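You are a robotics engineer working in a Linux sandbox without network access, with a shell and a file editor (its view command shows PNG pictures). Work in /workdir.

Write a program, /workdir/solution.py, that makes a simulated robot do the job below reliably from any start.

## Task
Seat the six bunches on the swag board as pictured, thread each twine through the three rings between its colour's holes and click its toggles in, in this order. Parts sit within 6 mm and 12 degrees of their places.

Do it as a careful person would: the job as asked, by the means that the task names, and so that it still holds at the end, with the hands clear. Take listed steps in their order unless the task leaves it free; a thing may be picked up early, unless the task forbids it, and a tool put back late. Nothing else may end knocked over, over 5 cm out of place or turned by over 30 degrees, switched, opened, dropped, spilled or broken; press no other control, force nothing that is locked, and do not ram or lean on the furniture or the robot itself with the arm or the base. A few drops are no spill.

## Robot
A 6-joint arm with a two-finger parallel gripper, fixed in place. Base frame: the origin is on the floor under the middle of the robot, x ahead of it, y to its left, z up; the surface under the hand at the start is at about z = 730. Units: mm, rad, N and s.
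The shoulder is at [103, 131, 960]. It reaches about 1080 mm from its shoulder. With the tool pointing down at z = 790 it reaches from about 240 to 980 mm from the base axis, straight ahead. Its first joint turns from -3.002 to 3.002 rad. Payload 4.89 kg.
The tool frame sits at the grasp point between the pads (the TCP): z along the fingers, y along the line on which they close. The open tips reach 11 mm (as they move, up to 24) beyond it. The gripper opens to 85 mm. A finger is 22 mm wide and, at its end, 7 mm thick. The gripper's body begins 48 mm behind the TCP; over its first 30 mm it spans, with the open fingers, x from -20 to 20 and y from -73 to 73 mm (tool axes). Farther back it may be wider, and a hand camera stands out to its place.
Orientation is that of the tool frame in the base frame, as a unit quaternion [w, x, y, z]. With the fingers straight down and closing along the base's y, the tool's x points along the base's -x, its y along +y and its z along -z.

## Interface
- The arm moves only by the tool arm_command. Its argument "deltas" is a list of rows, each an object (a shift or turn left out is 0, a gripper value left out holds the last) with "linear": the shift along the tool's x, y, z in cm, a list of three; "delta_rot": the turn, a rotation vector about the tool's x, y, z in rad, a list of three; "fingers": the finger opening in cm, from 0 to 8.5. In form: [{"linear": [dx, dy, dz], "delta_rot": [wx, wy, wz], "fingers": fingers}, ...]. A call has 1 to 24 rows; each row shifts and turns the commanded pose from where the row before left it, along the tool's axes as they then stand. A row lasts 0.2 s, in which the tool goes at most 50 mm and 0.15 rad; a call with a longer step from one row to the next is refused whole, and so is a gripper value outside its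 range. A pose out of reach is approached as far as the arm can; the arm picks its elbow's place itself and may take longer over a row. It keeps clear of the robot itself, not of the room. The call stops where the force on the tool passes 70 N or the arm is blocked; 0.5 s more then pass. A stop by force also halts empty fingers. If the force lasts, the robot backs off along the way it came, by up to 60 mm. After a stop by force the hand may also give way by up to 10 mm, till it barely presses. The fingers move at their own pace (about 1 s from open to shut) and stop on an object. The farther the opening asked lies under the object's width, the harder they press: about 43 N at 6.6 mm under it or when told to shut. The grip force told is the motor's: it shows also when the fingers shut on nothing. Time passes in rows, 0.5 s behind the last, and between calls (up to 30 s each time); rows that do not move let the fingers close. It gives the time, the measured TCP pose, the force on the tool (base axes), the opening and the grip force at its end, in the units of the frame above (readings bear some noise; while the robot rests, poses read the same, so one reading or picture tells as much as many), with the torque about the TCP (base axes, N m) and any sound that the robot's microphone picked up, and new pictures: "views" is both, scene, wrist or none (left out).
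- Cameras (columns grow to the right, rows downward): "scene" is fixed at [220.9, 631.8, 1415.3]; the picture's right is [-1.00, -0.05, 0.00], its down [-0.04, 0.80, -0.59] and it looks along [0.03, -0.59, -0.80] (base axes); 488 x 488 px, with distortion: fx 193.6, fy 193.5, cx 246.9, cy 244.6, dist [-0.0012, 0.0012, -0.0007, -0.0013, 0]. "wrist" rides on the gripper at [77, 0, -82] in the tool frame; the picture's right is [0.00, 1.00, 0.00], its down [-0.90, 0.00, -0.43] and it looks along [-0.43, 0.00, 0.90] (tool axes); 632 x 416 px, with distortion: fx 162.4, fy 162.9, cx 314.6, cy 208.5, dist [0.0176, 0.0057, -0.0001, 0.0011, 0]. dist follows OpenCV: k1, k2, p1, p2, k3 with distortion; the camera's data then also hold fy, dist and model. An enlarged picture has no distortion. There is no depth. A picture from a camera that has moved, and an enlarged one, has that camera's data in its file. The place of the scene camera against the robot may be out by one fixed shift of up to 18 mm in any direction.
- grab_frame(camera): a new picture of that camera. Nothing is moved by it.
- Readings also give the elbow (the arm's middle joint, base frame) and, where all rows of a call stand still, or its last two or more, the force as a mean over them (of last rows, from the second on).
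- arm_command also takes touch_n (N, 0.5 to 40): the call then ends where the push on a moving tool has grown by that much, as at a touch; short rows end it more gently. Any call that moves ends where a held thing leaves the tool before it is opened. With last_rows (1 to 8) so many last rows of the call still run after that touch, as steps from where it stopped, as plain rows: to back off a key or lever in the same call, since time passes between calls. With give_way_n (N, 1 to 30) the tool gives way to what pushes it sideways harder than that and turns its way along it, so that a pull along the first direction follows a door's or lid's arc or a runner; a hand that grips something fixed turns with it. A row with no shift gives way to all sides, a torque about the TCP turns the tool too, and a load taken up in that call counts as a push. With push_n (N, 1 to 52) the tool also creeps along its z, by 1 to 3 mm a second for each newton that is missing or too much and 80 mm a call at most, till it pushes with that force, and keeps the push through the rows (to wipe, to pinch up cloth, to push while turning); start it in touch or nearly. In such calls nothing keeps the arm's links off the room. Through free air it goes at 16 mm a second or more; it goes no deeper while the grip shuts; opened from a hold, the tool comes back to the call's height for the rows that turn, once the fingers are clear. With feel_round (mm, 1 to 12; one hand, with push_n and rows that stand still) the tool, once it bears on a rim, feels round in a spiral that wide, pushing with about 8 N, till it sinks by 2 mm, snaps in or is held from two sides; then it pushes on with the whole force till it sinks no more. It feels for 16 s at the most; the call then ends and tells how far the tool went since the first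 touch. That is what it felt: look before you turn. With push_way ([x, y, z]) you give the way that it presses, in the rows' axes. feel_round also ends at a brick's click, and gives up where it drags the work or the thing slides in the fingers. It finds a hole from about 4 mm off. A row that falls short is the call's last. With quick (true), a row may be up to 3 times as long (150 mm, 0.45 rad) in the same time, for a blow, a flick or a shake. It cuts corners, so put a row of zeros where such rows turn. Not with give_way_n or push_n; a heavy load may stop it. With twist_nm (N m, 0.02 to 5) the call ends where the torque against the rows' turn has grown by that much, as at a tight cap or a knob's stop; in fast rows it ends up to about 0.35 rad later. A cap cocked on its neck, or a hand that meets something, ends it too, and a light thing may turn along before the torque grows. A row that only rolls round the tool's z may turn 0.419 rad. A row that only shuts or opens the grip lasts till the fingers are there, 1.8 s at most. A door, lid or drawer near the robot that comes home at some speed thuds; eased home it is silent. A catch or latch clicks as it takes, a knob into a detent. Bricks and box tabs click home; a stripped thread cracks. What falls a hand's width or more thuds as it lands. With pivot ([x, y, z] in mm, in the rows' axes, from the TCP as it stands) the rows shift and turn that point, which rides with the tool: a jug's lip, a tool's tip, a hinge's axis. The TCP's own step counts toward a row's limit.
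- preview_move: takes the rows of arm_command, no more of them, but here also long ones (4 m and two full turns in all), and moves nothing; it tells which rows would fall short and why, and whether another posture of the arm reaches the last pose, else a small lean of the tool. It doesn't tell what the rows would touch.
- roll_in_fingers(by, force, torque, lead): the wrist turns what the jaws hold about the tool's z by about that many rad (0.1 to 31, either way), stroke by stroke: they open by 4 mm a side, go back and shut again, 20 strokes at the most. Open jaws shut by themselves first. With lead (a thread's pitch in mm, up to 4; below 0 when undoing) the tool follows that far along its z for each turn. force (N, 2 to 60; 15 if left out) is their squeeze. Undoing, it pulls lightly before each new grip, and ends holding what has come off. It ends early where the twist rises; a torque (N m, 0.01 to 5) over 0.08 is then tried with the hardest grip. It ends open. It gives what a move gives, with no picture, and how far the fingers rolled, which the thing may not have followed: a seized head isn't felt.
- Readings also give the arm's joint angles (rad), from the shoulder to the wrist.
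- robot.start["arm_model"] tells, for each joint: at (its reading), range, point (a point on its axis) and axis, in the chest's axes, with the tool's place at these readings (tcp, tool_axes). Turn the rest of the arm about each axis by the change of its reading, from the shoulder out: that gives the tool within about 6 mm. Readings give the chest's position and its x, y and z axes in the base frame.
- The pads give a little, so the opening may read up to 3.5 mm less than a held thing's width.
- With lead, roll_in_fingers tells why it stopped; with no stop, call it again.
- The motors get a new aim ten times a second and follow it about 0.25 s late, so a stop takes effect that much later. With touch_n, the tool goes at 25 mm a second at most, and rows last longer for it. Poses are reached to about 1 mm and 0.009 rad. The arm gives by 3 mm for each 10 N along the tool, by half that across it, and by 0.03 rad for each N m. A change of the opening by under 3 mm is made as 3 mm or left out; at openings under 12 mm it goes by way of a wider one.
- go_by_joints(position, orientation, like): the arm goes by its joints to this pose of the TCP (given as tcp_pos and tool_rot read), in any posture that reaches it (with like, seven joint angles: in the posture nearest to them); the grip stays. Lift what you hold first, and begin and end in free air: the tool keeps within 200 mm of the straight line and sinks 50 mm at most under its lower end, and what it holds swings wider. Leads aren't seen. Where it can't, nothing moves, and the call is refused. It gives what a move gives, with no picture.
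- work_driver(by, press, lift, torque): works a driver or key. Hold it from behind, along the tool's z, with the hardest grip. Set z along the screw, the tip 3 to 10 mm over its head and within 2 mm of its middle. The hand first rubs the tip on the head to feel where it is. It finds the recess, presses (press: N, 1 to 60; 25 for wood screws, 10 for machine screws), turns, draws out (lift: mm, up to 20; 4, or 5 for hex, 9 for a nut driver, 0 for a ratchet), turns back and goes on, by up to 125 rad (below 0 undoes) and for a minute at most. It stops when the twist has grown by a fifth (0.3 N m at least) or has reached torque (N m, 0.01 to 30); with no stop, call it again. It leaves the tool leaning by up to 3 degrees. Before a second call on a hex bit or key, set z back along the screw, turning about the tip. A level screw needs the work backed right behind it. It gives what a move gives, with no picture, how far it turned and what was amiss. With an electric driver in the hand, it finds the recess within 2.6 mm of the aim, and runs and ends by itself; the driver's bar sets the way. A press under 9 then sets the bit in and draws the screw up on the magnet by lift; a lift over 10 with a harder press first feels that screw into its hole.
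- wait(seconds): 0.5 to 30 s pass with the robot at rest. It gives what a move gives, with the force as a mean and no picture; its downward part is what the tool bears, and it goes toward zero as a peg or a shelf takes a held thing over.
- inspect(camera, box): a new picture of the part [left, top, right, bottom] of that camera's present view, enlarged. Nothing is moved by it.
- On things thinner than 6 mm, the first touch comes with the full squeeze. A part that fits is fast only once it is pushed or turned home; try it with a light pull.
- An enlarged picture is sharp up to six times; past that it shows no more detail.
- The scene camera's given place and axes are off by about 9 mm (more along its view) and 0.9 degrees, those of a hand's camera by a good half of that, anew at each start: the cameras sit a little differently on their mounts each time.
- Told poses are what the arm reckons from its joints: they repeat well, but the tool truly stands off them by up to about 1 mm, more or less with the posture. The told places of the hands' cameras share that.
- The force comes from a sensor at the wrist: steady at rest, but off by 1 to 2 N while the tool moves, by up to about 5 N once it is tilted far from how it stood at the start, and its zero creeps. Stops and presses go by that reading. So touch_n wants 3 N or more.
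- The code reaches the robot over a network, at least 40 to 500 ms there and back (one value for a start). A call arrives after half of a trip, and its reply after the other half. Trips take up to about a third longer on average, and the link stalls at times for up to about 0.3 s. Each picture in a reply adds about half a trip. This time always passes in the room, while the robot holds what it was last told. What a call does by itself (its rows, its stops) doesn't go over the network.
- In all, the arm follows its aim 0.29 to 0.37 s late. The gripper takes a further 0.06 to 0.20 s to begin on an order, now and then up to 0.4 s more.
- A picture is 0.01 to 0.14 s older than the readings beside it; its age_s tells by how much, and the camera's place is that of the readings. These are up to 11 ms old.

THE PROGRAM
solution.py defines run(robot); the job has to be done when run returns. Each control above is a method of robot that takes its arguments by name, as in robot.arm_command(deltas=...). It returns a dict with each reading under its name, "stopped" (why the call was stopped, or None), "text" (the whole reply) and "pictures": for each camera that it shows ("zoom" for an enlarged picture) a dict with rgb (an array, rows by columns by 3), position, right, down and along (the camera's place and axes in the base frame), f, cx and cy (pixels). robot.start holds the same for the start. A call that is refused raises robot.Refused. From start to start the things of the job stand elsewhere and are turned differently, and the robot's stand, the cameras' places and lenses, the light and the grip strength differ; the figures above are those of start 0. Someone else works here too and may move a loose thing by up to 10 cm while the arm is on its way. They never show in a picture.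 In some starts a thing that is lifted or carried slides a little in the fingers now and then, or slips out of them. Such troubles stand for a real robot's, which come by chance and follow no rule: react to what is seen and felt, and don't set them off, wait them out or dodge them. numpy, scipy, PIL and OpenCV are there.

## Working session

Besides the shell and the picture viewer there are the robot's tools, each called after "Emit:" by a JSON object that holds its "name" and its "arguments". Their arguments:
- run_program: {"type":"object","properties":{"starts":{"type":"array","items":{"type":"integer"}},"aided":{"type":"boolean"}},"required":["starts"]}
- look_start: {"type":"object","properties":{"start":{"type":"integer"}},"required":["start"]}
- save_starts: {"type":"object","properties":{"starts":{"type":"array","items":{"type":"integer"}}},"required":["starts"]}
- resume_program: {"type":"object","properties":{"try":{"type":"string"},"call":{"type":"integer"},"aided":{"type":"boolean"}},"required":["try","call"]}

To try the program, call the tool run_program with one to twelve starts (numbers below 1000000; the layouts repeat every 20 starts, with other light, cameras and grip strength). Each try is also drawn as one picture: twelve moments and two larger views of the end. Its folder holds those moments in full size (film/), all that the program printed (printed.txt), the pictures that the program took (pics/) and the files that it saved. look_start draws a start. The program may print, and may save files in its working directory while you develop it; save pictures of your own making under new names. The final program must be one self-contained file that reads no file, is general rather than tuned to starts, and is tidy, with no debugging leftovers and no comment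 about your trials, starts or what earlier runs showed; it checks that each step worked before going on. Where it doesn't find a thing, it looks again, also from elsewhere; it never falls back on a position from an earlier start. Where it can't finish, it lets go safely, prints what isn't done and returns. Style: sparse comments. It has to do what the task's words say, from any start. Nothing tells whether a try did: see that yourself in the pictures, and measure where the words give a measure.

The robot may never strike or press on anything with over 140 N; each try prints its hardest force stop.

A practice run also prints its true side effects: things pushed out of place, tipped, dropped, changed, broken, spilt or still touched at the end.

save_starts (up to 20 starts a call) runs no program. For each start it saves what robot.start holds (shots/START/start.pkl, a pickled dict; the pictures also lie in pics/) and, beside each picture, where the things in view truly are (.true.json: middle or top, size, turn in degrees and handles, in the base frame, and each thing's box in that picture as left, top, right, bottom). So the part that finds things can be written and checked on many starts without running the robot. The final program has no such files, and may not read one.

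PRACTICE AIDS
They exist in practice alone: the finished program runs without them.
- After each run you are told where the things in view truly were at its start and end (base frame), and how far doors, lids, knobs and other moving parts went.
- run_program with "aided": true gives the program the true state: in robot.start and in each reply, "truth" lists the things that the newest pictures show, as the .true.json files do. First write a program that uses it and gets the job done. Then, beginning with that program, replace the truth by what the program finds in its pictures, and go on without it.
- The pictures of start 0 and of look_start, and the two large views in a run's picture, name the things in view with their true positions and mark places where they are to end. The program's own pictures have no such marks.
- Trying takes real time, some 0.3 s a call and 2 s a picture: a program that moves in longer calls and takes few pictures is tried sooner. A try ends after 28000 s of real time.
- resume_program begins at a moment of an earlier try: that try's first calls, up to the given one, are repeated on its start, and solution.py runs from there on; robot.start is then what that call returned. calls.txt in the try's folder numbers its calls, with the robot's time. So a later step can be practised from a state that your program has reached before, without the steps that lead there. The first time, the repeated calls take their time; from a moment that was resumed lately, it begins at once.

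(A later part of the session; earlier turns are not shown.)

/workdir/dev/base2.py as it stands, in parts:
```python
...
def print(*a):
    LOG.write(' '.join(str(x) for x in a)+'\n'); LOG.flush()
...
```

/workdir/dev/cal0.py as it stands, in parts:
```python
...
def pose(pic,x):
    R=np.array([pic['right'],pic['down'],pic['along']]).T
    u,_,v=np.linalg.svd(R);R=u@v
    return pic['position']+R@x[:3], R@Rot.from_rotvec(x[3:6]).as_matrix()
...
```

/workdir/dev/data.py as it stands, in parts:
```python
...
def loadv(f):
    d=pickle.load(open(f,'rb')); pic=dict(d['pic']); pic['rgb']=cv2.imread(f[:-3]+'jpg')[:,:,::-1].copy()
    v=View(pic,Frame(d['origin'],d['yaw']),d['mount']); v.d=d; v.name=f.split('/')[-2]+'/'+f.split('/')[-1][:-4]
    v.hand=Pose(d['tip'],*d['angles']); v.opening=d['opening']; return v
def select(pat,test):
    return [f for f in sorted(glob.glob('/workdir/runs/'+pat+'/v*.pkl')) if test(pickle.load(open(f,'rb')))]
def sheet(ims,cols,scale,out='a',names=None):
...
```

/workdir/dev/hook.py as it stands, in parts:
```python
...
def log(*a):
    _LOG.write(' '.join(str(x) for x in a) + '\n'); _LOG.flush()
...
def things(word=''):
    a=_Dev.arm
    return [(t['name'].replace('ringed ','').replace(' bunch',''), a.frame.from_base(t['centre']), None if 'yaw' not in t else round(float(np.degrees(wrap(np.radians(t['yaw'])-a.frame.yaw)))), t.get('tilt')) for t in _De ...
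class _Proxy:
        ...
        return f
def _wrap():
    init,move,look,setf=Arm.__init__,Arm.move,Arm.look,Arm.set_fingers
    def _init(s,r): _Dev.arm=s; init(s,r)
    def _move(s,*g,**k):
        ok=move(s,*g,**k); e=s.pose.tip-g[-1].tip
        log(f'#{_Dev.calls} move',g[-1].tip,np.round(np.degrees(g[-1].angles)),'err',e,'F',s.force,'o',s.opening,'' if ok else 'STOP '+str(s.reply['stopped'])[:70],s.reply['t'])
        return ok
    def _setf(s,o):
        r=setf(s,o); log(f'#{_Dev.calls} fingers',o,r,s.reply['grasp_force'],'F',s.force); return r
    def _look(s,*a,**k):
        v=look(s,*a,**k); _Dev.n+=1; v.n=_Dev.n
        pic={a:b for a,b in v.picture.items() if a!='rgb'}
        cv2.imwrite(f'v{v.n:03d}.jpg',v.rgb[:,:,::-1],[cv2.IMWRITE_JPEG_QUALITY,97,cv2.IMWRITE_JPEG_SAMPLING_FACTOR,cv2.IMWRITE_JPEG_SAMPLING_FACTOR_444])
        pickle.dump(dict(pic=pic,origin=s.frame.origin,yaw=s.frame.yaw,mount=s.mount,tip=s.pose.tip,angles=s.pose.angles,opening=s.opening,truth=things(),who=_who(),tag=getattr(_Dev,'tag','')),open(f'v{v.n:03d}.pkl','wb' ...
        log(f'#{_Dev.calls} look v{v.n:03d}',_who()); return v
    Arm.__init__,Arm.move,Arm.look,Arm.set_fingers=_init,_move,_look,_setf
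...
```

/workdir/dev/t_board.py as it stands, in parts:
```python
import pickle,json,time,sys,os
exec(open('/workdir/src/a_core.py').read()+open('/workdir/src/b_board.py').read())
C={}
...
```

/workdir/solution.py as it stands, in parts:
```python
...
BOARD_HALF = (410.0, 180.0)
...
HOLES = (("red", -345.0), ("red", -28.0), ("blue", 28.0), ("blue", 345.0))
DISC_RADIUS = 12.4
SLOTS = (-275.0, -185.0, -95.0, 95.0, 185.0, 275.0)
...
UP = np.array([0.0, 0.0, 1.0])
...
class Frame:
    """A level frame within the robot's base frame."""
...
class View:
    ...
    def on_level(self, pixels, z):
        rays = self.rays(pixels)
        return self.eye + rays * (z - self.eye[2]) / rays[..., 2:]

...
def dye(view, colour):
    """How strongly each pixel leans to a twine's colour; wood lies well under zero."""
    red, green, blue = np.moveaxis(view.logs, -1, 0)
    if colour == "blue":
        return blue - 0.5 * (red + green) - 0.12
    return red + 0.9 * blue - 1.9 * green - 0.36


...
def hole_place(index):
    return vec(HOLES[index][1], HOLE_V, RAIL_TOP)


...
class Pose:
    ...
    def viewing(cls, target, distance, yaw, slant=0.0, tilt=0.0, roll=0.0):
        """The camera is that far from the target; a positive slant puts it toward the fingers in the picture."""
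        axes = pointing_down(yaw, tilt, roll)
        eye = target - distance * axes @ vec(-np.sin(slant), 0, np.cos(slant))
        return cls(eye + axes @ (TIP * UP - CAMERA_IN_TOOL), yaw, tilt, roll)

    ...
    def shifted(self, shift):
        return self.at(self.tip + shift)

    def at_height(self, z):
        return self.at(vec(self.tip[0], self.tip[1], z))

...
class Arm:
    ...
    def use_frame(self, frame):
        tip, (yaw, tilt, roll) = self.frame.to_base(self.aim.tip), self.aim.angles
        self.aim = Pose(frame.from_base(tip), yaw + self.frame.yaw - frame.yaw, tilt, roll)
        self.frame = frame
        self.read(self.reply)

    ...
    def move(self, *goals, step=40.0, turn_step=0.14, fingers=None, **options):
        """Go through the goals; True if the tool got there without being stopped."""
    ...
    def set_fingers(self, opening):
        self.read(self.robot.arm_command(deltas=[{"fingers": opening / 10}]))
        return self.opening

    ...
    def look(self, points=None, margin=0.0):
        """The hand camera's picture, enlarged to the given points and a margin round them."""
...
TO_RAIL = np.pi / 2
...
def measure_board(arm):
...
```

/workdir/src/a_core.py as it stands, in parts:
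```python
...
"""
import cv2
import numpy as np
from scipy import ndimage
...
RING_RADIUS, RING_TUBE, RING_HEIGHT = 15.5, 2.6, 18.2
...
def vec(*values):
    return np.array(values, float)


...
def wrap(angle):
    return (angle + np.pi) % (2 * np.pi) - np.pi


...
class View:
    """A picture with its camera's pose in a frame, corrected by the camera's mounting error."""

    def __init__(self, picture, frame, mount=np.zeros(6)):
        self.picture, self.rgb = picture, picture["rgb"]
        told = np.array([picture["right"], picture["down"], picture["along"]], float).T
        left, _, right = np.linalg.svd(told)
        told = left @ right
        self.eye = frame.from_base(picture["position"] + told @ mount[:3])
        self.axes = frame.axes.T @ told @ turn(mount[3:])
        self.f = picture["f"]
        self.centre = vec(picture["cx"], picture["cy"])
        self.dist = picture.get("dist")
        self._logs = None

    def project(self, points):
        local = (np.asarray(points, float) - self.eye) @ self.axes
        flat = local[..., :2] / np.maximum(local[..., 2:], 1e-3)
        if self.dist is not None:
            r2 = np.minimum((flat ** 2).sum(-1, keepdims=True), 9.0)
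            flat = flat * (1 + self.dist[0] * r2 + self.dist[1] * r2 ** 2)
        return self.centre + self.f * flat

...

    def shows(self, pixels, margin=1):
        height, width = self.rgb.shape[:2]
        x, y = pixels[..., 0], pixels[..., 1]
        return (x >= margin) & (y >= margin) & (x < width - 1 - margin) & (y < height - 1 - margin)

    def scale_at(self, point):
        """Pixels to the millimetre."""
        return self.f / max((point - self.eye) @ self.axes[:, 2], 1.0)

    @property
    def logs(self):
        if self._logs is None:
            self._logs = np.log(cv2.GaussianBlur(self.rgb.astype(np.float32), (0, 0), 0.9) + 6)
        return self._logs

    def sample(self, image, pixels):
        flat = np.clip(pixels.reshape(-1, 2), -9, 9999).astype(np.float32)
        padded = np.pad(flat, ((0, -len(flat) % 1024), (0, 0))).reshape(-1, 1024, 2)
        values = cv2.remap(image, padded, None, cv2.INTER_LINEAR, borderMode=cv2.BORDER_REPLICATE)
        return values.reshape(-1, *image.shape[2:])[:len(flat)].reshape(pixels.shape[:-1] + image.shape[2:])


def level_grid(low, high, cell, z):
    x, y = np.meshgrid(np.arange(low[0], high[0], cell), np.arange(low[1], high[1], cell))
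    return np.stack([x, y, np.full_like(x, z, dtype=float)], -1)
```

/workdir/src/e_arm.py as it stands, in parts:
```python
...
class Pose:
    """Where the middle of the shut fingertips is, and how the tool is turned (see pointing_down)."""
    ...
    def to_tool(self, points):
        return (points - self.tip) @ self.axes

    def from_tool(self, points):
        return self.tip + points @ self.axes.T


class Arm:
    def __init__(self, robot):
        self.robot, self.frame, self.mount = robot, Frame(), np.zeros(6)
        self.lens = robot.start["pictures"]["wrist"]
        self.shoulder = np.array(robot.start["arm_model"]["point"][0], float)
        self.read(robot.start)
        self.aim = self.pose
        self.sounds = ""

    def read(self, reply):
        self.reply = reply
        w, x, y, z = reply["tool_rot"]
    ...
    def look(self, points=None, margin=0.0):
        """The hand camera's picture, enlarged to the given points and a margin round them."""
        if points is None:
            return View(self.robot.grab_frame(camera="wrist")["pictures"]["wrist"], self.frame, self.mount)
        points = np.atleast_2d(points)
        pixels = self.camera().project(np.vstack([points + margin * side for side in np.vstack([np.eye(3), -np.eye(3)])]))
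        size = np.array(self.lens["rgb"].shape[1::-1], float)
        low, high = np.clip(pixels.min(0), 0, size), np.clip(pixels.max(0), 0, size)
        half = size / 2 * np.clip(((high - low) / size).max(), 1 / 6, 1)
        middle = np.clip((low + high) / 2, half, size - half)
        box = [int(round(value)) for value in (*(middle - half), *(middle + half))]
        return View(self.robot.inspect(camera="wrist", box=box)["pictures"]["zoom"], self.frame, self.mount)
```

```bash
cd /workdir; python3 - <<'EOF'
s=open('src/a_core.py').read()
s=s.replace('''    def __init__(self, picture, frame, mount=np.zeros(6)):
        self.picture, self.rgb = picture, picture["rgb"]
''','''    def __init__(self, picture, frame, mount=np.zeros(6), hand=()):
        self.picture, self.rgb, self.hand = picture, picture["rgb"], hand
''').replace("        self._logs = None\n","").replace('''    @property
    def logs(self):
        if self._logs is None:
            self._logs = np.log(cv2.GaussianBlur(self.rgb.astype(np.float32), (0, 0), 0.9) + 6)
        return self._logs
''','''    @cached_property
    def logs(self):
        return np.log(cv2.GaussianBlur(self.rgb.astype(np.float32), (0, 0), 0.9) + 6)

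    @cached_property
    def free(self):
        """1 where the hand does not hide the scene."""
        return 1 - self.covered_by(self.hand)

    def covered_by(self, solids):
        mask = np.zeros(self.rgb.shape[:2], np.uint8)
        for corners in solids:
            cv2.fillConvexPoly(mask, cv2.convexHull(np.int32(np.round(np.clip(self.project(corners), -9999, 9999)))), 1)
        return np.float32(mask)

    @cached_property
    def edges(self):
        """Thin edges as (cos, sin) of twice their normal's angle, weighted by how distinct they are."""
        red, green, blue = np.moveaxis(cv2.GaussianBlur(self.logs, (0, 0), 0.8), -1, 0)
        layers = np.dstack([0.3 * red + 0.5 * green + 0.2 * blue, 2 * (red - green), 1.5 * (green - blue)])
        dx, dy = cv2.Sobel(layers, -1, 1, 0) / 8, cv2.Sobel(layers, -1, 0, 1) / 8
        xx, yy, xy = (dx * dx).sum(-1), (dy * dy).sum(-1), (dx * dy).sum(-1)
        size, angle = np.sqrt(xx + yy), 0.5 * np.arctan2(2 * xy, xx - yy)
        pixels = np.stack(np.meshgrid(np.arange(size.shape[1]), np.arange(size.shape[0])), -1)
        across = np.stack([np.cos(angle), np.sin(angle)], -1)
        crest = (size >= self.sample(size, pixels + across)) & (size >= self.sample(size, pixels - across))
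        weight = crest * size ** 2 / (size ** 2 + (1.5 * np.median(size) + 0.006) ** 2)
        weight *= cv2.erode(self.free, np.ones((5, 5)))
        return np.float32(np.dstack([weight * np.cos(2 * angle), weight * np.sin(2 * angle)]))
''').replace("import cv2\n","from functools import cached_property\n\nimport cv2\n")
s=s.replace('''def level_grid(''','''def box_corners(xs, ys, zs):
    return vec(*[(x, y, z) for x in xs for y in ys for z in zs])


def level_grid(''')
s=s.replace('''    def shows(self, pixels, margin=1):''','''    def on_plane(self, pixels, point, normal):
        rays = self.rays(pixels)
        return self.eye + rays * ((point - self.eye) @ normal) / (rays @ normal)[..., None]

    def shows(self, pixels, margin=1):''')
open('src/a_core.py','w').write(s)
s=open('src/e_arm.py').read()
s=s.replace('''        return self.tip + points @ self.axes.T
''','''        return self.tip + points @ self.axes.T

    def hand(self, opening):
        """The gripper as convex solids."""
        gap, solids = opening / 2, []
        for side in (-1, 1):
            pad = box_corners((-11.3, 11.3), (gap - 0.3, gap + 7.5), (0.3, -38))
            back = np.vstack([box_corners((-9, 9), (gap + 5, gap + 13), (-10,)),
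                              box_corners((-14, 14), (gap + 3, gap + 22), (-40,))])
            links = np.vstack([box_corners((-20, 20), (gap - 1, gap + 36), (-36,)),
                               box_corners((-22, 22), (0, 75), (-85,))])
            solids += [self.from_tool(part * vec(1, side, 1)) for part in (pad, back, links)]
        return solids
''')
s=s.replace('''            return View(self.robot.grab_frame(camera="wrist")["pictures"]["wrist"], self.frame, self.mount)
''','''            return self.view_of(self.robot.grab_frame(camera="wrist")["pictures"]["wrist"])
''').replace('''        return View(self.robot.inspect(camera="wrist", box=box)["pictures"]["zoom"], self.frame, self.mount)
''','''        return self.view_of(self.robot.inspect(camera="wrist", box=box)["pictures"]["zoom"])

    def view_of(self, picture):
        return View(picture, self.frame, self.mount, self.pose.hand(self.opening))
''')
open('src/e_arm.py','w').write(s)
s=open('dev/data.py').read()
s=s.replace("v.hand=Pose(d['tip'],*d['angles']); v.opening","v.pose=Pose(d['tip'],*d['angles']); v.hand=v.pose.hand(d['opening']); v.opening")
open('dev/data.py','w').write(s)
EOF
cat > src/c_bunch.py <<'EOF'
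# ---------------------------------------------------------------- seeing the bunches

# Brightness, red over green and blue over green, as logarithms relative to the board.
LEAVES = {"teal": (-0.3, -0.62, 0.21), "white": (-0.1, -0.17, 0.2), "red": (-1.3, 0.9, 0.2),
          "green": (-0.25, -0.42, -0.26), "purple": (-0.7, 0.2, 0.85), "black": (-0.8, -0.29, 0.25)}
BACKGROUNDS = ((-0.1, 0.0, 0.0), (-0.7, 0.0, 0.0), (-0.35, 0.22, -0.1), (-0.45, -0.38, 0.5), (-0.3, -0.7, 0.85))
LEAF_OFFSET = vec(-88.0, 0.0, -6.0)


def spin(roll, pitch, yaw):
    """Axes for arrays of angles; x heads toward yaw and rises by pitch."""
    return Rotation.from_euler("xyz", np.stack([roll, -pitch, yaw], -1)).as_matrix()


class Part:
    """A rigid thing: place is (u, v, z, roll, pitch, yaw), and its x axis leads to the ring or the pin."""

    def __init__(self, place, score=0.0):
        self.place, self.score = np.array(place, float), score
        self.middle, self.axes = self.place[:3], spin(*self.place[3:])
        self.roll, self.pitch, self.yaw = self.place[3:]
        self.axis = self.axes[:, 0]

    def at(self, points):
        return self.middle + np.asarray(points, float) @ self.axes.T

    def carried(self, before, after):
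        roll, pitch, yaw = Rotation.from_matrix(after.axes @ before.axes.T @ self.axes).as_euler("xyz")
        return Part((*after.from_tool(before.to_tool(self.middle)), roll, -pitch, yaw), self.score)


def search(score, starts, spread, rounds, count=160):
    """Climb to the best of score(places) by sampling ever more closely round the best places so far."""
    random = np.random.default_rng(0)
    places = np.atleast_2d(starts)
    for shrink in np.geomspace(1, 0.12, rounds):
        drawn = places[random.integers(len(places), size=count)]
        drawn = drawn + shrink * spread * random.normal(size=drawn.shape) * (random.random(drawn.shape) < 0.6)
        pool = np.vstack([places, places.mean(0), drawn])
        scores = score(pool)
        order = np.argsort(-scores)[:8]
        places = pool[order]
    return places[0], float(scores[order[0]])


def bunch_tubes():
    """Ring, collar and stem as tube sections (middle, direction, radius), about the ring's middle."""
    tubes = [(RING_RADIUS * vec(np.cos(a), 0, np.sin(a)), vec(-np.sin(a), 0, np.cos(a)), RING_TUBE)
             for a in np.radians(np.arange(-165, 166, 10))]
    tubes += [(vec(x, 0, -8.7), vec(1, 0, 0), 8.6) for x in np.linspace(-23.8, -19.4, 5)]
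    tubes += [(vec(x, 0, -8.7), vec(1, 0, 0), 5.9) for x in np.linspace(-53, -31, 14)]
    tubes += [(vec(x, 7.4 * np.sin(a), 7.4 * np.cos(a) - 8.7), vec(0, np.cos(a), -np.sin(a)), 0.0)
              for x in (-26.4, -17.2) for a in np.radians((-50, -30, 30, 50))]
    return [np.array(column) for column in zip(*tubes)]


BUNCH_TUBES = bunch_tubes()


def bunch_outline(view, places):
    """Pixels on the outline of a bunch at each of the places, and the outline's directions."""
    middles, directions, radii = BUNCH_TUBES
    axes = spin(*places[:, 3:].T).transpose(0, 2, 1)
    middles, directions = places[:, None, :3] + middles @ axes, directions @ axes
    aside = np.cross(directions, middles - view.eye)
    aside *= radii[:, None] / np.linalg.norm(aside, axis=-1, keepdims=True)
    runs = view.project(middles + directions) - view.project(middles)
    return view.project(np.hstack([middles + aside, middles - aside])), np.hstack([runs, runs])


def edge_match(views, near, blur):
    """A score for places of a bunch: how well its outline lies on edges, blurred by that many mm."""
    fields = []
    for view in views:
        sigma = max(blur * view.scale_at(near), 0.8)
        fields.append(cv2.GaussianBlur(view.edges, (0, 0), sigma) * sigma * 2.5)

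    def score(places):
        total = 0
        for view, field in zip(views, fields):
            pixels, runs = bunch_outline(view, places)
            found = view.sample(field, pixels) * view.shows(pixels)[..., None]
            x, y = runs[..., 0], runs[..., 1]
            agree = (found[..., 0] * (y * y - x * x) - found[..., 1] * 2 * x * y) / (x * x + y * y + 1e-6)
            total = total + np.clip(agree, -0.3, 1.0).mean(1)
        return total / len(views)
    return score


def fit_bunch(views, guess, reach=4.0, level=False):
    """Refine a bunch's place; level keeps its height and lean as they are."""
    place, loose = guess.place, vec(1, 1, 0, 0, 0, 1) if level else vec(1, 1, 0.7, 2.0, 0.7, 1)
    for blur in [blur for blur in (3.0, 1.4, 0.6) if blur < reach]:
        spread = min(reach, 2.2 * blur) * vec(1, 1, 1, 0.025, 0.025, 0.025) * loose
        place, score = search(edge_match(views, guess.middle, blur), place, spread, 7)
    return Part(place, score)


def bunch_round_leaves(view, leaves):
    """Likely places of the bunch whose leaves lie at that spot."""
    yaws, back, aside = np.meshgrid(np.radians(np.arange(-180, 180, 3)), np.arange(70, 108, 3.0),
                                    np.arange(-9, 10, 3.0), indexing="ij")
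    zero = 0 * yaws
    places = np.stack([leaves[0] + back * np.cos(yaws) - aside * np.sin(yaws),
                       leaves[1] + back * np.sin(yaws) + aside * np.cos(yaws),
                       zero + RING_HEIGHT, zero, zero, yaws], -1).reshape(len(yaws), -1, 6)
    score = edge_match([view], leaves, 1.4)
    scores = np.array([score(row) for row in places])
    best = scores.max(1)
    peaks = np.nonzero(best == ndimage.maximum_filter1d(best, 7, mode="wrap"))[0]
    fits = [fit_bunch([view], Part(places[i, scores[i].argmax()]), 2.5, level=True)
            for i in peaks[np.argsort(-best[peaks])[:3]]]
    return sorted(fits, key=lambda part: -part.score)


def tones(logs):
    return np.stack([logs[..., 1], logs[..., 0] - logs[..., 1], logs[..., 2] - logs[..., 1]], -1)


def board_tone(view):
    pixels = view.project(level_grid((-400, -175), (400, 135), 4, 0))
    seen = tones(view.sample(view.logs, pixels)[view.shows(pixels) & (view.sample(view.free, pixels) > 0.5)])
    wood = seen[(seen[:, 2] < -0.12) & (seen[:, 1] > 0) & (seen[:, 1] < 0.33)]
    return np.median(wood, 0) if len(wood) > 50 else vec(5.1, 0.15, -0.32)


def leaf_kinds(tone):
    """For each tone relative to the board: its index in LEAVES, or a higher one."""
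    kinds = vec(*LEAVES.values(), *BACKGROUNDS)
    return (((tone[..., None, :] - kinds) * vec(0.22, 1, 1)) ** 2).sum(-1).argmin(-1)


def find_leaves(views, name, low=(-520, -290), high=(520, 200)):
    """Spots where leaves of that colour lie, best first, each as (share of a disc they fill, spot)."""
    cell = 2.0
    grid = level_grid(low, high, cell, RING_HEIGHT + LEAF_OFFSET[2])
    votes, seen = np.zeros((2,) + grid.shape[:2], np.float32)
    for view in views:
        pixels = view.project(grid)
        shown = view.shows(pixels) * view.sample(view.free, pixels)
        tone = tones(view.sample(view.logs, pixels)) - board_tone(view)
        light = np.float32(tone[..., 0])
        rough = cv2.GaussianBlur(np.abs(light - cv2.medianBlur(light, 5)), (0, 0), 2)
        votes += shown * (leaf_kinds(tone) == list(LEAVES).index(name)) * np.clip(rough / 0.03 - 0.3, 0, 1)
        seen += shown
    filled = cv2.GaussianBlur(votes / np.maximum(seen, 1), (0, 0), 15 / cell)
    peaks = (filled == ndimage.maximum_filter(filled, 25)) & (filled > 0.16)
    return sorted(zip(filled[peaks], grid[peaks]), key=lambda peak: -peak[0])


EOF
cat > dev/t_bunch.py <<'EOF'
exec(open('/workdir/dev/data.py').read())
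NM=dict(willow='teal',bud='white',berry='red',fern='green',heather='purple',eucalyptus='black')
def truth(v,n):
    t=[t for t in v.d['truth'] if t[0]==n]
    if not t: return None
    t=t[0]; y=np.radians(t[2]+90); return Part((*(t[1]+51.8*vec(np.cos(y),np.sin(y),0.005)),0,0,y))
def draw(v,p,im=None,col=(0,255,0)):
    im=v.rgb.copy() if im is None else im
    for x,y in bunch_outline(v,p.place[None])[0][0]: cv2.circle(im,(int(round(x)),int(round(y))),1,col,-1)
    return im
if __name__=='__main__':
  import collections
  st=collections.defaultdict(list)
  for f in select('008_*',lambda d:d['tag'].endswith('survey') or d['tag']=='end'):
    v=loadv(f)
    for n,c in NM.items():
        t=truth(v,n)
        if t is None: continue
        L=find_leaves([v],c)
        st[n].append(np.r_[((L[0][1]-t.middle)@t.axes)[:2],100*L[0][0],100*L[1][0] if len(L)>1 else 0] if L else np.r_[999,999,0,0])
  for n,r in st.items(): r=np.array(r); print(n,r.min(0),np.median(r,0),r.max(0))
  ims=[];R=[]
  for f in select('008_*',lambda d:d['tag'].endswith('above')):
    v=loadv(f); n=v.d['tag'].split()[0]; t=truth(v,n); t0=time.time()
    F=bunch_round_leaves(v,t.at(LEAF_OFFSET)+vec(3,-4,0))
    R.append(np.r_[((F[0].middle-t.middle)@t.axes)[:2],np.degrees(wrap(F[0].yaw-t.yaw)),[100*p.score for p in F],time.time()-t0])
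    if len(R)%7==0: ims.append(draw(v,F[0])); 
  R=np.array(R); print(R.min(0),np.median(R,0),R.max(0),sep='\n')
  for k in ('pre','seated'):
    R=[]
    for f in select('008_*',lambda d:d['tag'].endswith(k)):
        v=loadv(f); n=v.d['tag'].split()[0]; t=truth(v,n); t0=time.time()
        F=fit_bunch([v],Part(t.place+vec(2,-2,0,0,0,0.04)),level=True)
        R.append(np.r_[((F.middle-t.middle)@t.axes)[:2],np.degrees(wrap(F.yaw-t.yaw)),100*F.score,time.time()-t0])
        if len(R)%12==0: im=draw(v,F); im[v.free<0.5]//=2; im[v.free<0.5,0]+=60; ims.append(im)
    R=np.array(R); print(k,R.min(0),np.median(R,0),R.max(0),sep='\n')
  im=loadv('/workdir/runs/008_start0/v009.pkl'); i=im.rgb.copy(); i[im.free<0.5,0]=200; ims.append(i)
  sheet(ims,3,0.7)
EOF
python3 dev/t_bunch.py
```

```text
willow [-84.8  -8.2  49.1   0. ] [-81.5  -3.3  67.4   0. ] [-77.    1.7  79.5   0. ]
bud [-417.2 -164.4   74.7   18.1] [-95.   -2.4  79.8  51.9] [-89.1   6.4  82.9  79.2]
berry [-95.4  -1.5  58.3  22.1] [-88.4   1.4  62.1  24.1] [-86.2   3.4  68.8  28. ]
fern [-95.7  -8.2  81.6   0. ] [-89.3   1.6  86.4   0. ] [-84.5   8.8  87.4   0. ]
heather [-96.4  -7.5  64.7   0. ] [-93.4  -3.2  71.8   0. ] [-90.5   3.9  77.    0. ]
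eucalyptus [-84.4   2.1  61.7   0. ] [-82.3   8.8  74.8   0. ] [-78.3  15.   82.4  20.5]
[-1.1 -1.4 -0.7 66.1 11.8  4.1  0.3]
[ 1.4 -0.  -0.2 75.3 18.  11.1  0.3]
[ 3.1  1.   0.9 82.7 29.8 15.6  0.4]
pre
[-1.  -1.2 -0.5 72.9  0.1]
[ 2.5  0.1 -0.2 80.3  0.1]
[ 4.1  1.   0.9 84.1  0.2]
seated
[ 1.  -1.  -0.6 75.   0.1]
[ 2.7  0.1 -0.1 80.3  0.1]
[ 4.4  1.4  0.3 85.2  0.1]
```

View /workdir/pics/a.png

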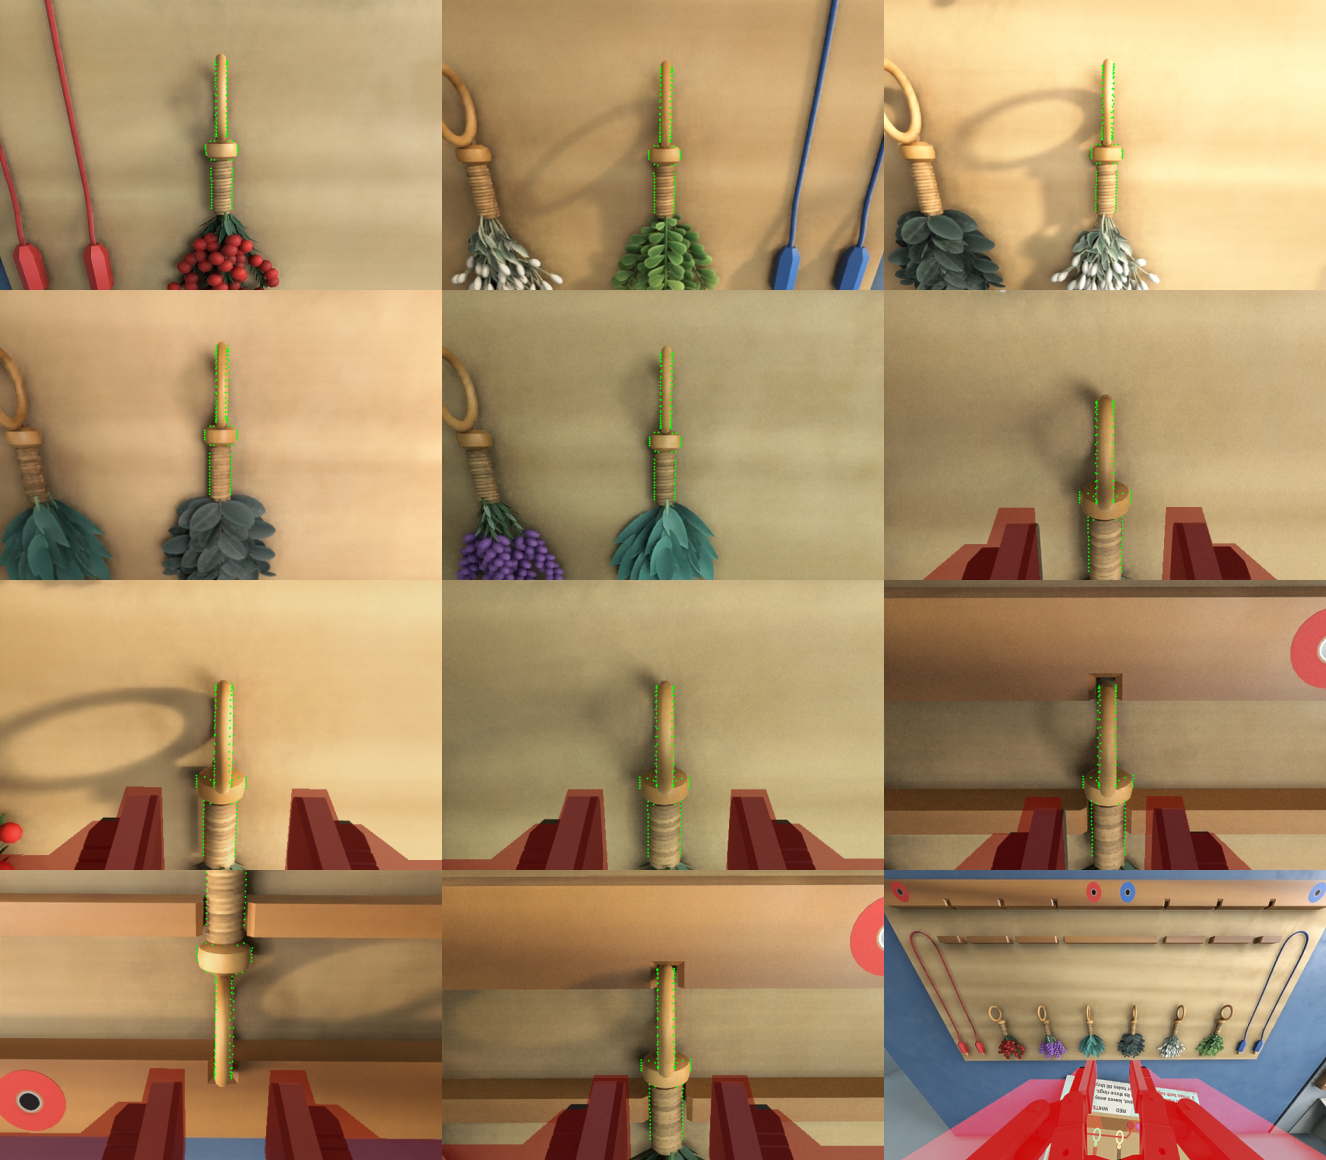

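```bash
cd /workdir; cat > src/d_toggle.py <<'EOF'
# ---------------------------------------------------------------- seeing the toggles

# Along a toggle's axis: where the twine enters, where the taper ends, the face, the end of the pin.
REAR, SHOULDER, FACE, PIN_END = -16.0, -9.7, 14.6, 25.0
TOGGLE_FLAT, TOGGLE_RIDGE, PIN_RADIUS = 6.5, 7.5, 3.0


def prism(*sections):
    return vec(*[(x, radius * np.sin(a), radius * np.cos(a)) for x, radius in sections
                 for a in np.radians(np.arange(0, 360, 60))])


TOGGLE_BODY = prism((REAR, 4.0), (SHOULDER, TOGGLE_RIDGE), (FACE, TOGGLE_RIDGE))
TOGGLE_PIN = prism((FACE, 3.6), (PIN_END, 3.6))
COMPASS = vec(*[(np.cos(a), np.sin(a)) for a in np.radians(np.arange(0, 360, 12))])


def ring_solids(rings, tube):
    solids = []
    for ring in rings:
        middles = ring.at([RING_RADIUS * vec(np.cos(a), 0, np.sin(a)) for a in np.radians(np.arange(0, 361, 20))])
        ball = tube * np.vstack([np.eye(3), -np.eye(3), box_corners(*[(-0.58, 0.58)] * 3)])
        solids += [np.vstack([a + ball, b + ball]) for a, b in zip(middles, middles[1:])]
    return solids


def twine_colour(view, colour):
    """From -1 to 1: whether each pixel has the twine's colour and is not the table."""
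    evidence = np.clip(dye(view, colour) / 0.1, -1, 1)
    if colour == "blue":
        board = box_corners((-BOARD_HALF[0] + 2, BOARD_HALF[0] - 2), (-BOARD_HALF[1] + 2, BOARD_HALF[1] - 2), (0,))
        pixels = np.stack(np.meshgrid(*[np.arange(size) for size in view.rgb.shape[1::-1]]), -1)
        outside = (np.abs(view.on_level(pixels, 0)[..., :2]) > board.max(0)[:2]).any(-1)
        tone = tones(view.logs) - board_tone(view)
        evidence[outside] = np.clip((tone[..., 2] - 0.3 * tone[..., 1] - 0.83) / 0.08, -1, 1)[outside]
    return evidence


def toggle_evidence(view, colour, rings):
    """Like twine_colour, but neutral on the discs and where a ring or the hand may hide a toggle."""
    evidence = twine_colour(view, colour)
    circle = (DISC_RADIUS + 1.2) * np.c_[COMPASS, np.zeros(len(COMPASS))]
    discs = view.covered_by([hole_place(i) + circle for i, hole in enumerate(HOLES)
                             if hole[0] == colour and view.shows(view.project(hole_place(i)), -150)])
    near = [ring for ring in rings if view.shows(view.project(ring.middle), -150)]
    hidden = np.maximum(view.covered_by(ring_solids(near, RING_TUBE + 1.0)), 1 - view.free)
    return np.float32(np.where(evidence > 0, evidence * (1 - discs), evidence * (1 - hidden)))


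def silhouette_sum(view, running_sum, places, corners):
    """The sum of an image over the outline of a convex solid, from the image's running sum along its rows."""
    pixels = view.project(places[:, None, :3] + corners @ spin(*places[:, 3:].T).transpose(0, 2, 1))
    outline = np.take_along_axis(pixels, (pixels @ COMPASS.T).argmax(1)[..., None], 1)
    sides = np.roll(outline, -1, 1) - outline
    points = outline[:, :, None] + sides[:, :, None] * ((np.arange(10) + 0.5) / 10)[:, None]
    return (view.sample(running_sum, points - vec(0.5, 0)).mean(-1) * sides[..., 1]).sum(1)


class ToggleMatch:
    """A score for places of a toggle: the area of its colour that it covers less that of other colours."""

    def __init__(self, views, colour, rings, near):
        self.views, self.near = views, near
        self.evidence = [toggle_evidence(view, colour, rings) for view in views]
        for image in self.evidence:
            image[[0, -1]] = 0
        self.sums = [np.cumsum(image, 1) for image in self.evidence]
        self.coloured = [np.cumsum(np.maximum(image, 0), 1) for image in self.evidence]
        self.plain = [np.cumsum(np.minimum(image, 0), 1) for image in self.evidence]

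    def area(self, images, places, corners=TOGGLE_BODY):
        return np.array([silhouette_sum(view, image, places, corners) / view.scale_at(self.near) ** 2
                         for view, image in zip(self.views, images)])

    def __call__(self, places):
        lowest = places[:, 2] + np.minimum(SHOULDER * np.sin(places[:, 4]), FACE * np.sin(places[:, 4]))
        sunk = np.maximum(5.3 * np.cos(places[:, 4]) - lowest, 0)
        return (self.area(self.sums, places) - self.area(self.plain, places, TOGGLE_FACE)).mean(0) - 30 * sunk

    def quality(self, place):
        """Near 1 if every view shows the toggle's colour all over the toggle."""
        places = np.array([place])
        coloured, plain = self.area(self.coloured, places), self.area(self.plain, places)
        return float(((coloured + plain) / np.maximum(coloured - plain, 150)).min())

    def sense(self, place):
        """Above 0 if the twine leaves the toggle at its rear, below 0 if at its pin."""
        places = np.array([place])
        twine, pin = prism((REAR - 1, 2.5), (REAR - 7, 3.5)), prism((FACE + 3, 2.5), (FACE + 9, 3.5))
        return float((self.area(self.coloured, places, twine) - self.area(self.coloured, places, pin)).mean())


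EOF
python3 - <<'EOF'
s=open('/workdir/src/d_toggle.py').read()
# the pin hides a little of the face; keep the score simple
s=s.replace("(self.area(self.sums, places) - self.area(self.plain, places, TOGGLE_FACE)).mean(0)","self.area(self.sums, places).mean(0)")
s=s.replace('''TOGGLE_PIN = prism((FACE, 3.6), (PIN_END, 3.6))\n''','')
s=s.replace('''        board = box_corners((-BOARD_HALF[0] + 2, BOARD_HALF[0] - 2), (-BOARD_HALF[1] + 2, BOARD_HALF[1] - 2), (0,))\n''','').replace("> board.max(0)[:2])","> vec(*BOARD_HALF) - 2)")
s+='''def fit_toggle(match, starts, reach=4.0, loose=(1, 1, 1, 1, 1, 1)):
    spread = vec(1, 1, 1, 0.12, 0.06, 0.06) * loose
    place, _ = search(match, starts, reach * spread, 9, 120)
    place, _ = search(match, place, 0.8 * spread, 8, 100)
    return Part(place, match.quality(place))


def toggle_spots(view, colour, rings, z=TOGGLE_FLAT):
    """Where a view shows patches of that colour which are too thick for twine, thickest first."""
    thickness = cv2.distanceTransform(np.uint8(toggle_evidence(view, colour, rings) > 0.3), cv2.DIST_L2, 5)
    rows, columns = np.nonzero(thickness > 1.5)
    spots = view.on_level(np.c_[columns, rows], z)
    radii = thickness[rows, columns] * ((spots - view.eye) @ view.axes[:, 2]) / view.f
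    found = []
    while len(radii) and radii.max() > 3.0 and len(found) < 12:
        around = np.linalg.norm(spots - spots[radii.argmax()], axis=1) < 22
        found.append(np.average(spots[around], axis=0, weights=radii[around] ** 3))
        spots, radii = spots[~around], radii[~around]
    return found


def toggle_at_spot(views, colour, rings, spot):
    """The toggle near a spot seen in the first view, whatever its height and direction."""
    match = ToggleMatch(views, colour, rings, spot)
    ray = (views[0].eye - spot) / (views[0].eye - spot)[2]
    places = vec(*[(*(spot + ray * (z - spot[2]) + along * vec(np.cos(yaw), np.sin(yaw), 0)), 0, pitch, yaw)
                   for z, pitch in ((6.5, 0), (12, -0.4), (12, 0.4), (17, -0.8), (17, 0.8), (21, 0), (31, -1.5))
                   for yaw in np.radians(np.arange(0, 360, 15)) for along in (-7, 0, 7)])
    first = fit_toggle(match, places[np.argmax(match(places))])
    second = fit_toggle(match, (*first.at((FACE + REAR, 0, 0)), -first.roll, -first.pitch, first.yaw + np.pi), 2.0)
    return max(first, second, key=lambda part: match(part.place[None])[0] + 2 * match.sense(part.place))


'''
open('/workdir/src/d_toggle.py','w').write(s)
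s=open('/workdir/dev/hook.py').read()
s=s.replace("def _wrap():",'''def show(p): return f'{p.middle} r{np.degrees(p.roll):.0f} p{np.degrees(p.pitch):.1f} y{np.degrees(wrap(p.yaw)):.1f} s{p.score:.2f}'
def _wrap():''')
open('/workdir/dev/hook.py','w').write(s)
EOF
cat > dev/e6.py <<'EOF'
def run(robot):
    arm=Arm(_Proxy(robot)); arm.use_frame(Frame((495,-25,741),np.pi/2)); arm.move(arm.aim.at_height(150)); measure_board(arm)
    log('FRAME',arm.frame.origin.round(2).tolist(),np.degrees(arm.frame.yaw),arm.mount.round(4).tolist())
    rings=[Part((u,128.5,RING_HEIGHT,0,0,TO_RAIL)) for u in SLOTS]
    PI=np.pi
    # finger against the rail
    arm.move(Pose((30,120,60),PI),fingers=15)
    for z in (12,6,2):
        arm.move(Pose((30,121,z),PI),step=20); arm.move(Pose((30,132,z),PI),step=1.5,touch_n=3); log('TOUCH',z,arm.pose.tip,arm.opening); arm.move(Pose((30,121,z),PI))
    arm.move(arm.aim.at_height(60))
    for i in (5,4):
        views=[]
        for du in (-70,70):
            arm.move(Pose.viewing(rings[i].middle+vec(du,-20,0),150,TO_RAIL,0.1)); views.append(arm.look(rings[i].middle-vec(0,20,0),45))
        rings[i]=fit_bunch(views,rings[i]); log('RING',show(rings[i]),things('bunch'))
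    def see(spot,yaw):
        views=[]
        side=vec(-np.sin(yaw),np.cos(yaw),0)
        for s in (-50,50):
            arm.move(Pose.viewing(spot+s*side,155,yaw,0.15),fingers=26); views.append(arm.look(spot,35))
        sp=min(toggle_spots(views[0],'blue',rings),key=lambda p:np.linalg.norm(p-spot))
        t=toggle_at_spot(views,'blue',rings,sp); log('TOG',show(t),'pin',t.at((20,0,0)),things('blue toggle')); return t
    t=see(vec(343,-135,6.5),-PI/2)
    th=np.radians(27)
    for k in (5,4):
        ring=rings[k]
        tilt=-th
        corner=t.at((-2.5,0,0))+vec(0,0,1.2-t.middle[2])
        g=Pose((0,0,0),t.yaw,tilt); g=g.at(corner-11*g.axes[:,0])
        arm.move(g.at_height(50),fingers=21); arm.move(g,step=15); arm.set_fingers(0)
        g=arm.pose; v=arm.look(t.middle,30)
        h=fit_toggle(ToggleMatch([v],'blue',rings,t.middle),t.place,2.0,(1,1,0,1,0,1)); log('HELD',show(h),things('blue toggle'))
        rel=g.to_tool(h.middle); log(rel)
        def holding(mid,yaw,tilt):
            p=Pose((0,0,0),yaw,tilt); return p.at(mid-p.axes@rel)
        if k==5:
            arm.move(arm.aim.shifted(22*UP),step=15); arm.move(holding(vec(345,0,28),-2.3,tilt),holding(vec(335,124,28),PI,tilt),step=20)
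        else: arm.move(arm.aim.shifted(10*UP),step=15)
        vv=ring.middle[1]-3
        arm.move(holding(vec(ring.middle[0]+34,vv,11.5),PI,0),step=15); v=arm.look(arm.pose.tip,40); log(things('blue toggle'))
        arm.move(holding(vec(ring.middle[0]+22,vv,10.8),PI,0),holding(vec(ring.middle[0]+7,vv,12),PI,0),step=4,touch_n=3); v=arm.look(arm.pose.tip,40); log(things('blue toggle'))
        arm.set_fingers(18.2); v=arm.look(arm.pose.tip,40); log(things('blue toggle'))
        arm.move(arm.aim.at_height(50),step=10)
        t=see(ring.middle-4*UP,PI)
        pin=t.at((20,0,0))
        roll=0.5 if pin[1]>126 else 0
        p=Pose((0,0,0),PI,0,roll); log('rollz',p.axes[:,2])
        tip=vec(ring.middle[0]-4.6-11,pin[1],pin[2])+3.5*p.axes[:,2]
        g=p.at(tip)
        arm.move(g.shifted(-45*g.axes[:,2]),fingers=14); arm.move(g,step=5,touch_n=3); arm.set_fingers(0);  v=arm.look(arm.pose.tip,40); log(things('blue toggle'))
        g=arm.pose; rel=g.to_tool(t.middle)
        def holding(mid,yaw,tilt,roll):
            p=Pose((0,0,0),yaw,tilt,roll); return p.at(mid-p.axes@rel)
        u=ring.middle[0]
        arm.move(holding(vec(u+3,ring.middle[1]-1,17),PI,-t.pitch*0.7,0),holding(vec(u-25,125,17),PI,-t.pitch,0),holding(vec(u-42,121,10),PI,-t.pitch,0),step=8); v=arm.look(arm.pose.tip,40); log(things('blue toggle'))
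        arm.set_fingers(14); arm.move(arm.aim.at_height(50),step=10)
        t=see(vec(u-40,121,6.5),PI)
    arm.move(Pose((200,60,150),TO_RAIL)); arm.look(vec((400,-170,0),(50,150,0)),20); log(things())
EOF
cat src/[a-f]_*.py dev/hook.py dev/e6.py > solution.py
```

```text
(no output)
```

Emit:
{"name": "resume_program", "arguments": {"try": "005_start3", "call": 97, "aided": true}}

```text
start 3: the program crashed; ended at 210 s after 65 calls; force stops 0; side effects: none; picture: runs/009_start3/film.png
truly, at the start (base frame, mm): ringed willow bunch middle [590.0, -78.0, 759.0], turned 90.0 degrees; ringed bud bunch middle [590.0, 132.0, 759.0], turned 90.0 degrees; ringed berry bunch middle [590.0, -288.0, 759.0], turned 90.0 degrees; ringed fern bunch middle [590.0, 238.0, 759.0], turned 90.0 degrees; ringed heather bunch middle [590.0, -182.0, 759.0], turned 90.0 degrees; ringed eucalyptus bunch middle [590.0, 28.0, 759.0], turned 90.0 degrees; red twine middle [495.0, -390.0, 743.0]; red toggle middle [633.0, -412.0, 747.0], turned 90.0 degrees; red toggle middle [633.0, -368.0, 747.0], turned 90.0 degrees; blue twine middle [495.0, 340.0, 743.0]; blue toggle middle [633.0, 362.0, 747.0], turned 90.0 degrees; blue toggle middle [633.0, 318.0, 747.0], turned 90.0 degrees; swag board middle [495.0, -25.0, 743.0], turned 90.0 degrees
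truly, at the end (base frame, mm): ringed willow bunch middle [418.0, -300.0, 759.0], turned 90.0 degrees; ringed bud bunch middle [419.0, -211.0, 759.0], turned 90.0 degrees; ringed berry bunch middle [418.0, -120.0, 759.0], turned 90.0 degrees; ringed fern bunch middle [418.0, 70.0, 759.0], turned 90.0 degrees; ringed heather bunch middle [418.0, 160.0, 759.0], turned 90.0 degrees; ringed eucalyptus bunch middle [418.0, 250.0, 759.0], turned 90.0 degrees; red twine middle [495.0, -390.0, 743.0]; red toggle middle [633.0, -412.0, 747.0], turned 90.0 degrees; red toggle middle [633.0, -368.0, 747.0], turned 90.0 degrees; blue twine middle [460.0, 343.0, 743.0]; blue toggle middle [633.0, 362.0, 747.0], turned 90.0 degrees; blue toggle middle [373.0, 280.0, 747.0], turned 0.0 degrees; swag board middle [495.0, -25.0, 743.0], turned 90.0 degrees
Traceback (most recent call last):
  File "solution.py", line 861, in run
    t=see(vec(u-40,121,6.5),PI)
  File "solution.py", line 825, in see
    sp=min(toggle_spots(views[0],'blue',rings),key=lambda p:np.linalg.norm(p-spot))
ValueError: min() iterable argument is empty
```

```bash
cd /workdir/runs/009*; grep -v " look " log.txt | sed -n '8,200p' | sed -e 's/array//g' -e 's/stopped in row/row/' | grep -v -E "move.*o (2[56]|14\.[0-2]|13\.9)" | cut -c1-200
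```

```text
FRAME [494.85, -25.42, 740.99] 89.97367962301234 [3.4624, -0.2548, -3.0722, 0.004, 0.0038, 0.0107]
#14 move [ 30. 120.  60.] [180.   0.   0.] err [-0.3  0.4  1. ] F [0.1 0.4 0.6] o 14.7  144.3
#15 move [ 30. 121.  12.] [180.   0.   0.] err [ 0.1 -0.3 -0.3] F [0.3 0.3 0.6] o 14.7  145.9
#16 move [ 30. 132.  12.] [180.   0.   0.] err [ 0.  -4.1  0.1] F [ 0.3 -1.2 -0.6] o 14.7 STOP row 7: the force on the tool changed by as much as was aske 148.0
TOUCH 12 [ 30.  127.9  12.1] 14.7
#17 move [ 30. 121.  12.] [180.   0.   0.] err [ 0.5  0.3 -0.1] F [0.2 0.3 0.2] o 14.7  149.1
#18 move [ 30. 121.   6.] [180.   0.   0.] err [-0.4 -0.2 -0.3] F [-0.2  0.6  0.5] o 14.7  150.3
#19 move [ 30. 132.   6.] [180.   0.   0.] err [ -0.3 -10.1   0.1] F [-0.2 -1.3  0.5] o 14.5 STOP row 4: the force on the tool changed by as much as was aske 151.6
TOUCH 6 [ 29.7 121.9   6.1] 14.5
#20 move [ 30. 121.   6.] [180.   0.   0.] err [0.2 0.2 0.1] F [0.1 0.6 0. ] o 14.7  152.8
#21 move [ 30. 121.   2.] [180.   0.   0.] err [0.2 0.5 0.7] F [-0.2  2.6  1.8] o 14.5  153.9
#22 move [ 30. 132.   2.] [180.   0.   0.] err [  0.  -10.5   0.3] F [-0.2 -0.3  0.4] o 14.5 STOP row 3: the force on the tool changed by as much as was aske 155.1
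TOUCH 2 [ 30.  121.5   2.3] 14.5
#23 move [ 30. 121.   2.] [180.   0.   0.] err [-0.1  0.6 -0.4] F [0.  0.  2.8] o 14.5  156.3
#24 move [ 30.  121.3  60. ] [-180.    0.   -0.] err [ 0.1  0.1 -0.4] F [-0.1  0.6  0.1] o 14.7  157.7
#25 move [205.   46.5  61.5] [90.  0.  0.] err [-0.3 -0.7 -0.5] F [-0.1 -0.4  0.4] o 14.7  161.1
#27 move [345.   46.5  61.5] [90.  0.  0.] err [ 0.3  0.  -0.1] F [-0.5 -0.6 -0.1] o 14.7  162.9
RING [275.3 129.5  17.6] r0 p-0.4 y90.1 s0.80 [('willow', ([-274.6,   76.7,   18. ]), 0, 0), ('bud', ([-185.6,   75.8,   18. ]), 0, 0), ('berry', ([-94.6,  76.8,  18. ]), 0, 0), ('fern', ([95.4, 76.9,
#29 move [115.   46.5  61.5] [90.  0.  0.] err [-0.5  0.   0.2] F [-0.   0.6 -0.2] o 14.7  165.4
#31 move [255.   46.5  61.5] [90.  0.  0.] err [ 0.3  0.1 -0.6] F [-0.4  0.1  0.2] o 14.7  167.3
RING [185.2 129.   17.9] r0 p-0.6 y90.0 s0.80 [('willow', ([-274.6,   76.7,   18. ]), 0, 0), ('bud', ([-185.6,   75.8,   18. ]), 0, 0), ('berry', ([-94.6,  76.8,  18. ]), 0, 0), ('fern', ([95.4, 76.9,
TOG [ 343.4 -134.9    7.4] r17 p-1.0 y-91.3 s0.99 pin [ 342.9 -154.9    7. ] [('blue toggle', ([ 387.5, -138. ,    6. ]), 0, 90), ('blue toggle', ([ 343.5, -138. ,    6. ]), 0, 90)]
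#37 move [ 343.6 -122.6   50. ] [269. -27.   0.] err [-0.   0.4 -0.4] F [ 0.5 -0.9  0.7] o 20.7  177.2
#38 move [ 343.6 -122.6    6.2] [269. -27.   0.] err [ 0.1  0.4 -0.2] F [ 0.7 -0.4  1.1] o 20.7  178.7
#39 fingers 0 14.7 31.3 F [ 0.7 -0.2  1.2]
HELD [ 342.7 -135.8    7.4] r1 p-1.0 y-89.4 s0.66 [('blue toggle', ([ 387.5, -138. ,    6. ]), 0, 90), ('blue toggle', ([ 343.5, -138. ,    7. ]), -1, 90)]
[11.6  0.8 -7.2]
#41 move [ 343.7 -122.4   28.1] [-91. -27.   0.] err [ 0.1 -0.2  0.4] F [ 0.5 -0.7  1. ] o 14.7  181.6
#42 move [348.5 123.2  26.9] [180. -27.   0.] err [-0.1 -0.5  0.4] F [0.1 0.4 0.6] o 14.7  185.6
#43 move [320.9 125.8   4.3] [180.   0.   0.] err [ 3.3 -1.2  5.9] F [ 7.6 -0.4 12.9] o 14.7 STOP None 187.3
[('blue toggle', ([ 387.5, -138. ,    6. ]), 0, 90), ('blue toggle', ([309.4, 125. ,  18. ]), -90, 116)]
#45 move [293.9 125.8   4.8] [180.   0.   0.] err [29.3 -0.9  5.4] F [-0.1 -0.   0.1] o 14.7 STOP row 3: the force on the tool changed by as much as was aske 188.5
[('blue toggle', ([ 387.5, -138. ,    6. ]), 0, 90), ('blue toggle', ([309.4, 125. ,  18. ]), -90, 117)]
#47 fingers 18.2 18.4 0.2 F [0.1 0.3 0.6]
[('blue toggle', ([ 387.5, -138. ,    6. ]), 0, 90), ('blue toggle', ([305.4, 122. ,   6. ]), -90, 90)]
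#49 move [323.2 124.9  50. ] [180.  -0.  -0.] err [ 0.4 -0.2 -0.1] F [-0.2  0.3 -0.6] o 18.9  191.6
TOG [311.2 123.3  12.4] r-4 p-28.2 y-167.0 s1.49 pin [294.  119.3   3. ] [('blue toggle', ([ 387.5, -138. ,    6. ]), 0, 90), ('blue toggle', ([305.4, 122. ,   6. ]), -90, 90)]
rollz [ 0.  0. -1.]
#54 move [259.7 119.3  44.5] [180.   0.   0.] err [-0.  -0.3  0.4] F [ 0.1  0.1 -0.2] o 13.6  196.7
#55 move [259.7 119.3  -0.5] [180.   0.   0.] err [ 0.4 -1.2 16.9] F [-0.2 -0.3  1.1] o 13.6 STOP row 9: the force on the tool changed by as much as was aske 199.0
#56 fingers 0 0.0 25.9 F [-0.3 -0.1  0.2]
[('blue toggle', ([ 387.5, -138. ,    6. ]), 0, 90), ('blue toggle', ([305.4, 122. ,   6. ]), -90, 90)]
#58 move [189.5 116.7  38. ] [180.  28.   0.] err [-0.5  0.8  0.7] F [-0.1 -0.6  0.3] o 0.0  204.0
[('blue toggle', ([ 387.5, -138. ,    6. ]), 0, 90), ('blue toggle', ([305.4, 122. ,   6. ]), -90, 90)]
#60 fingers 14 14.0 0.0 F [ 0.  -0.9  0.2]
```

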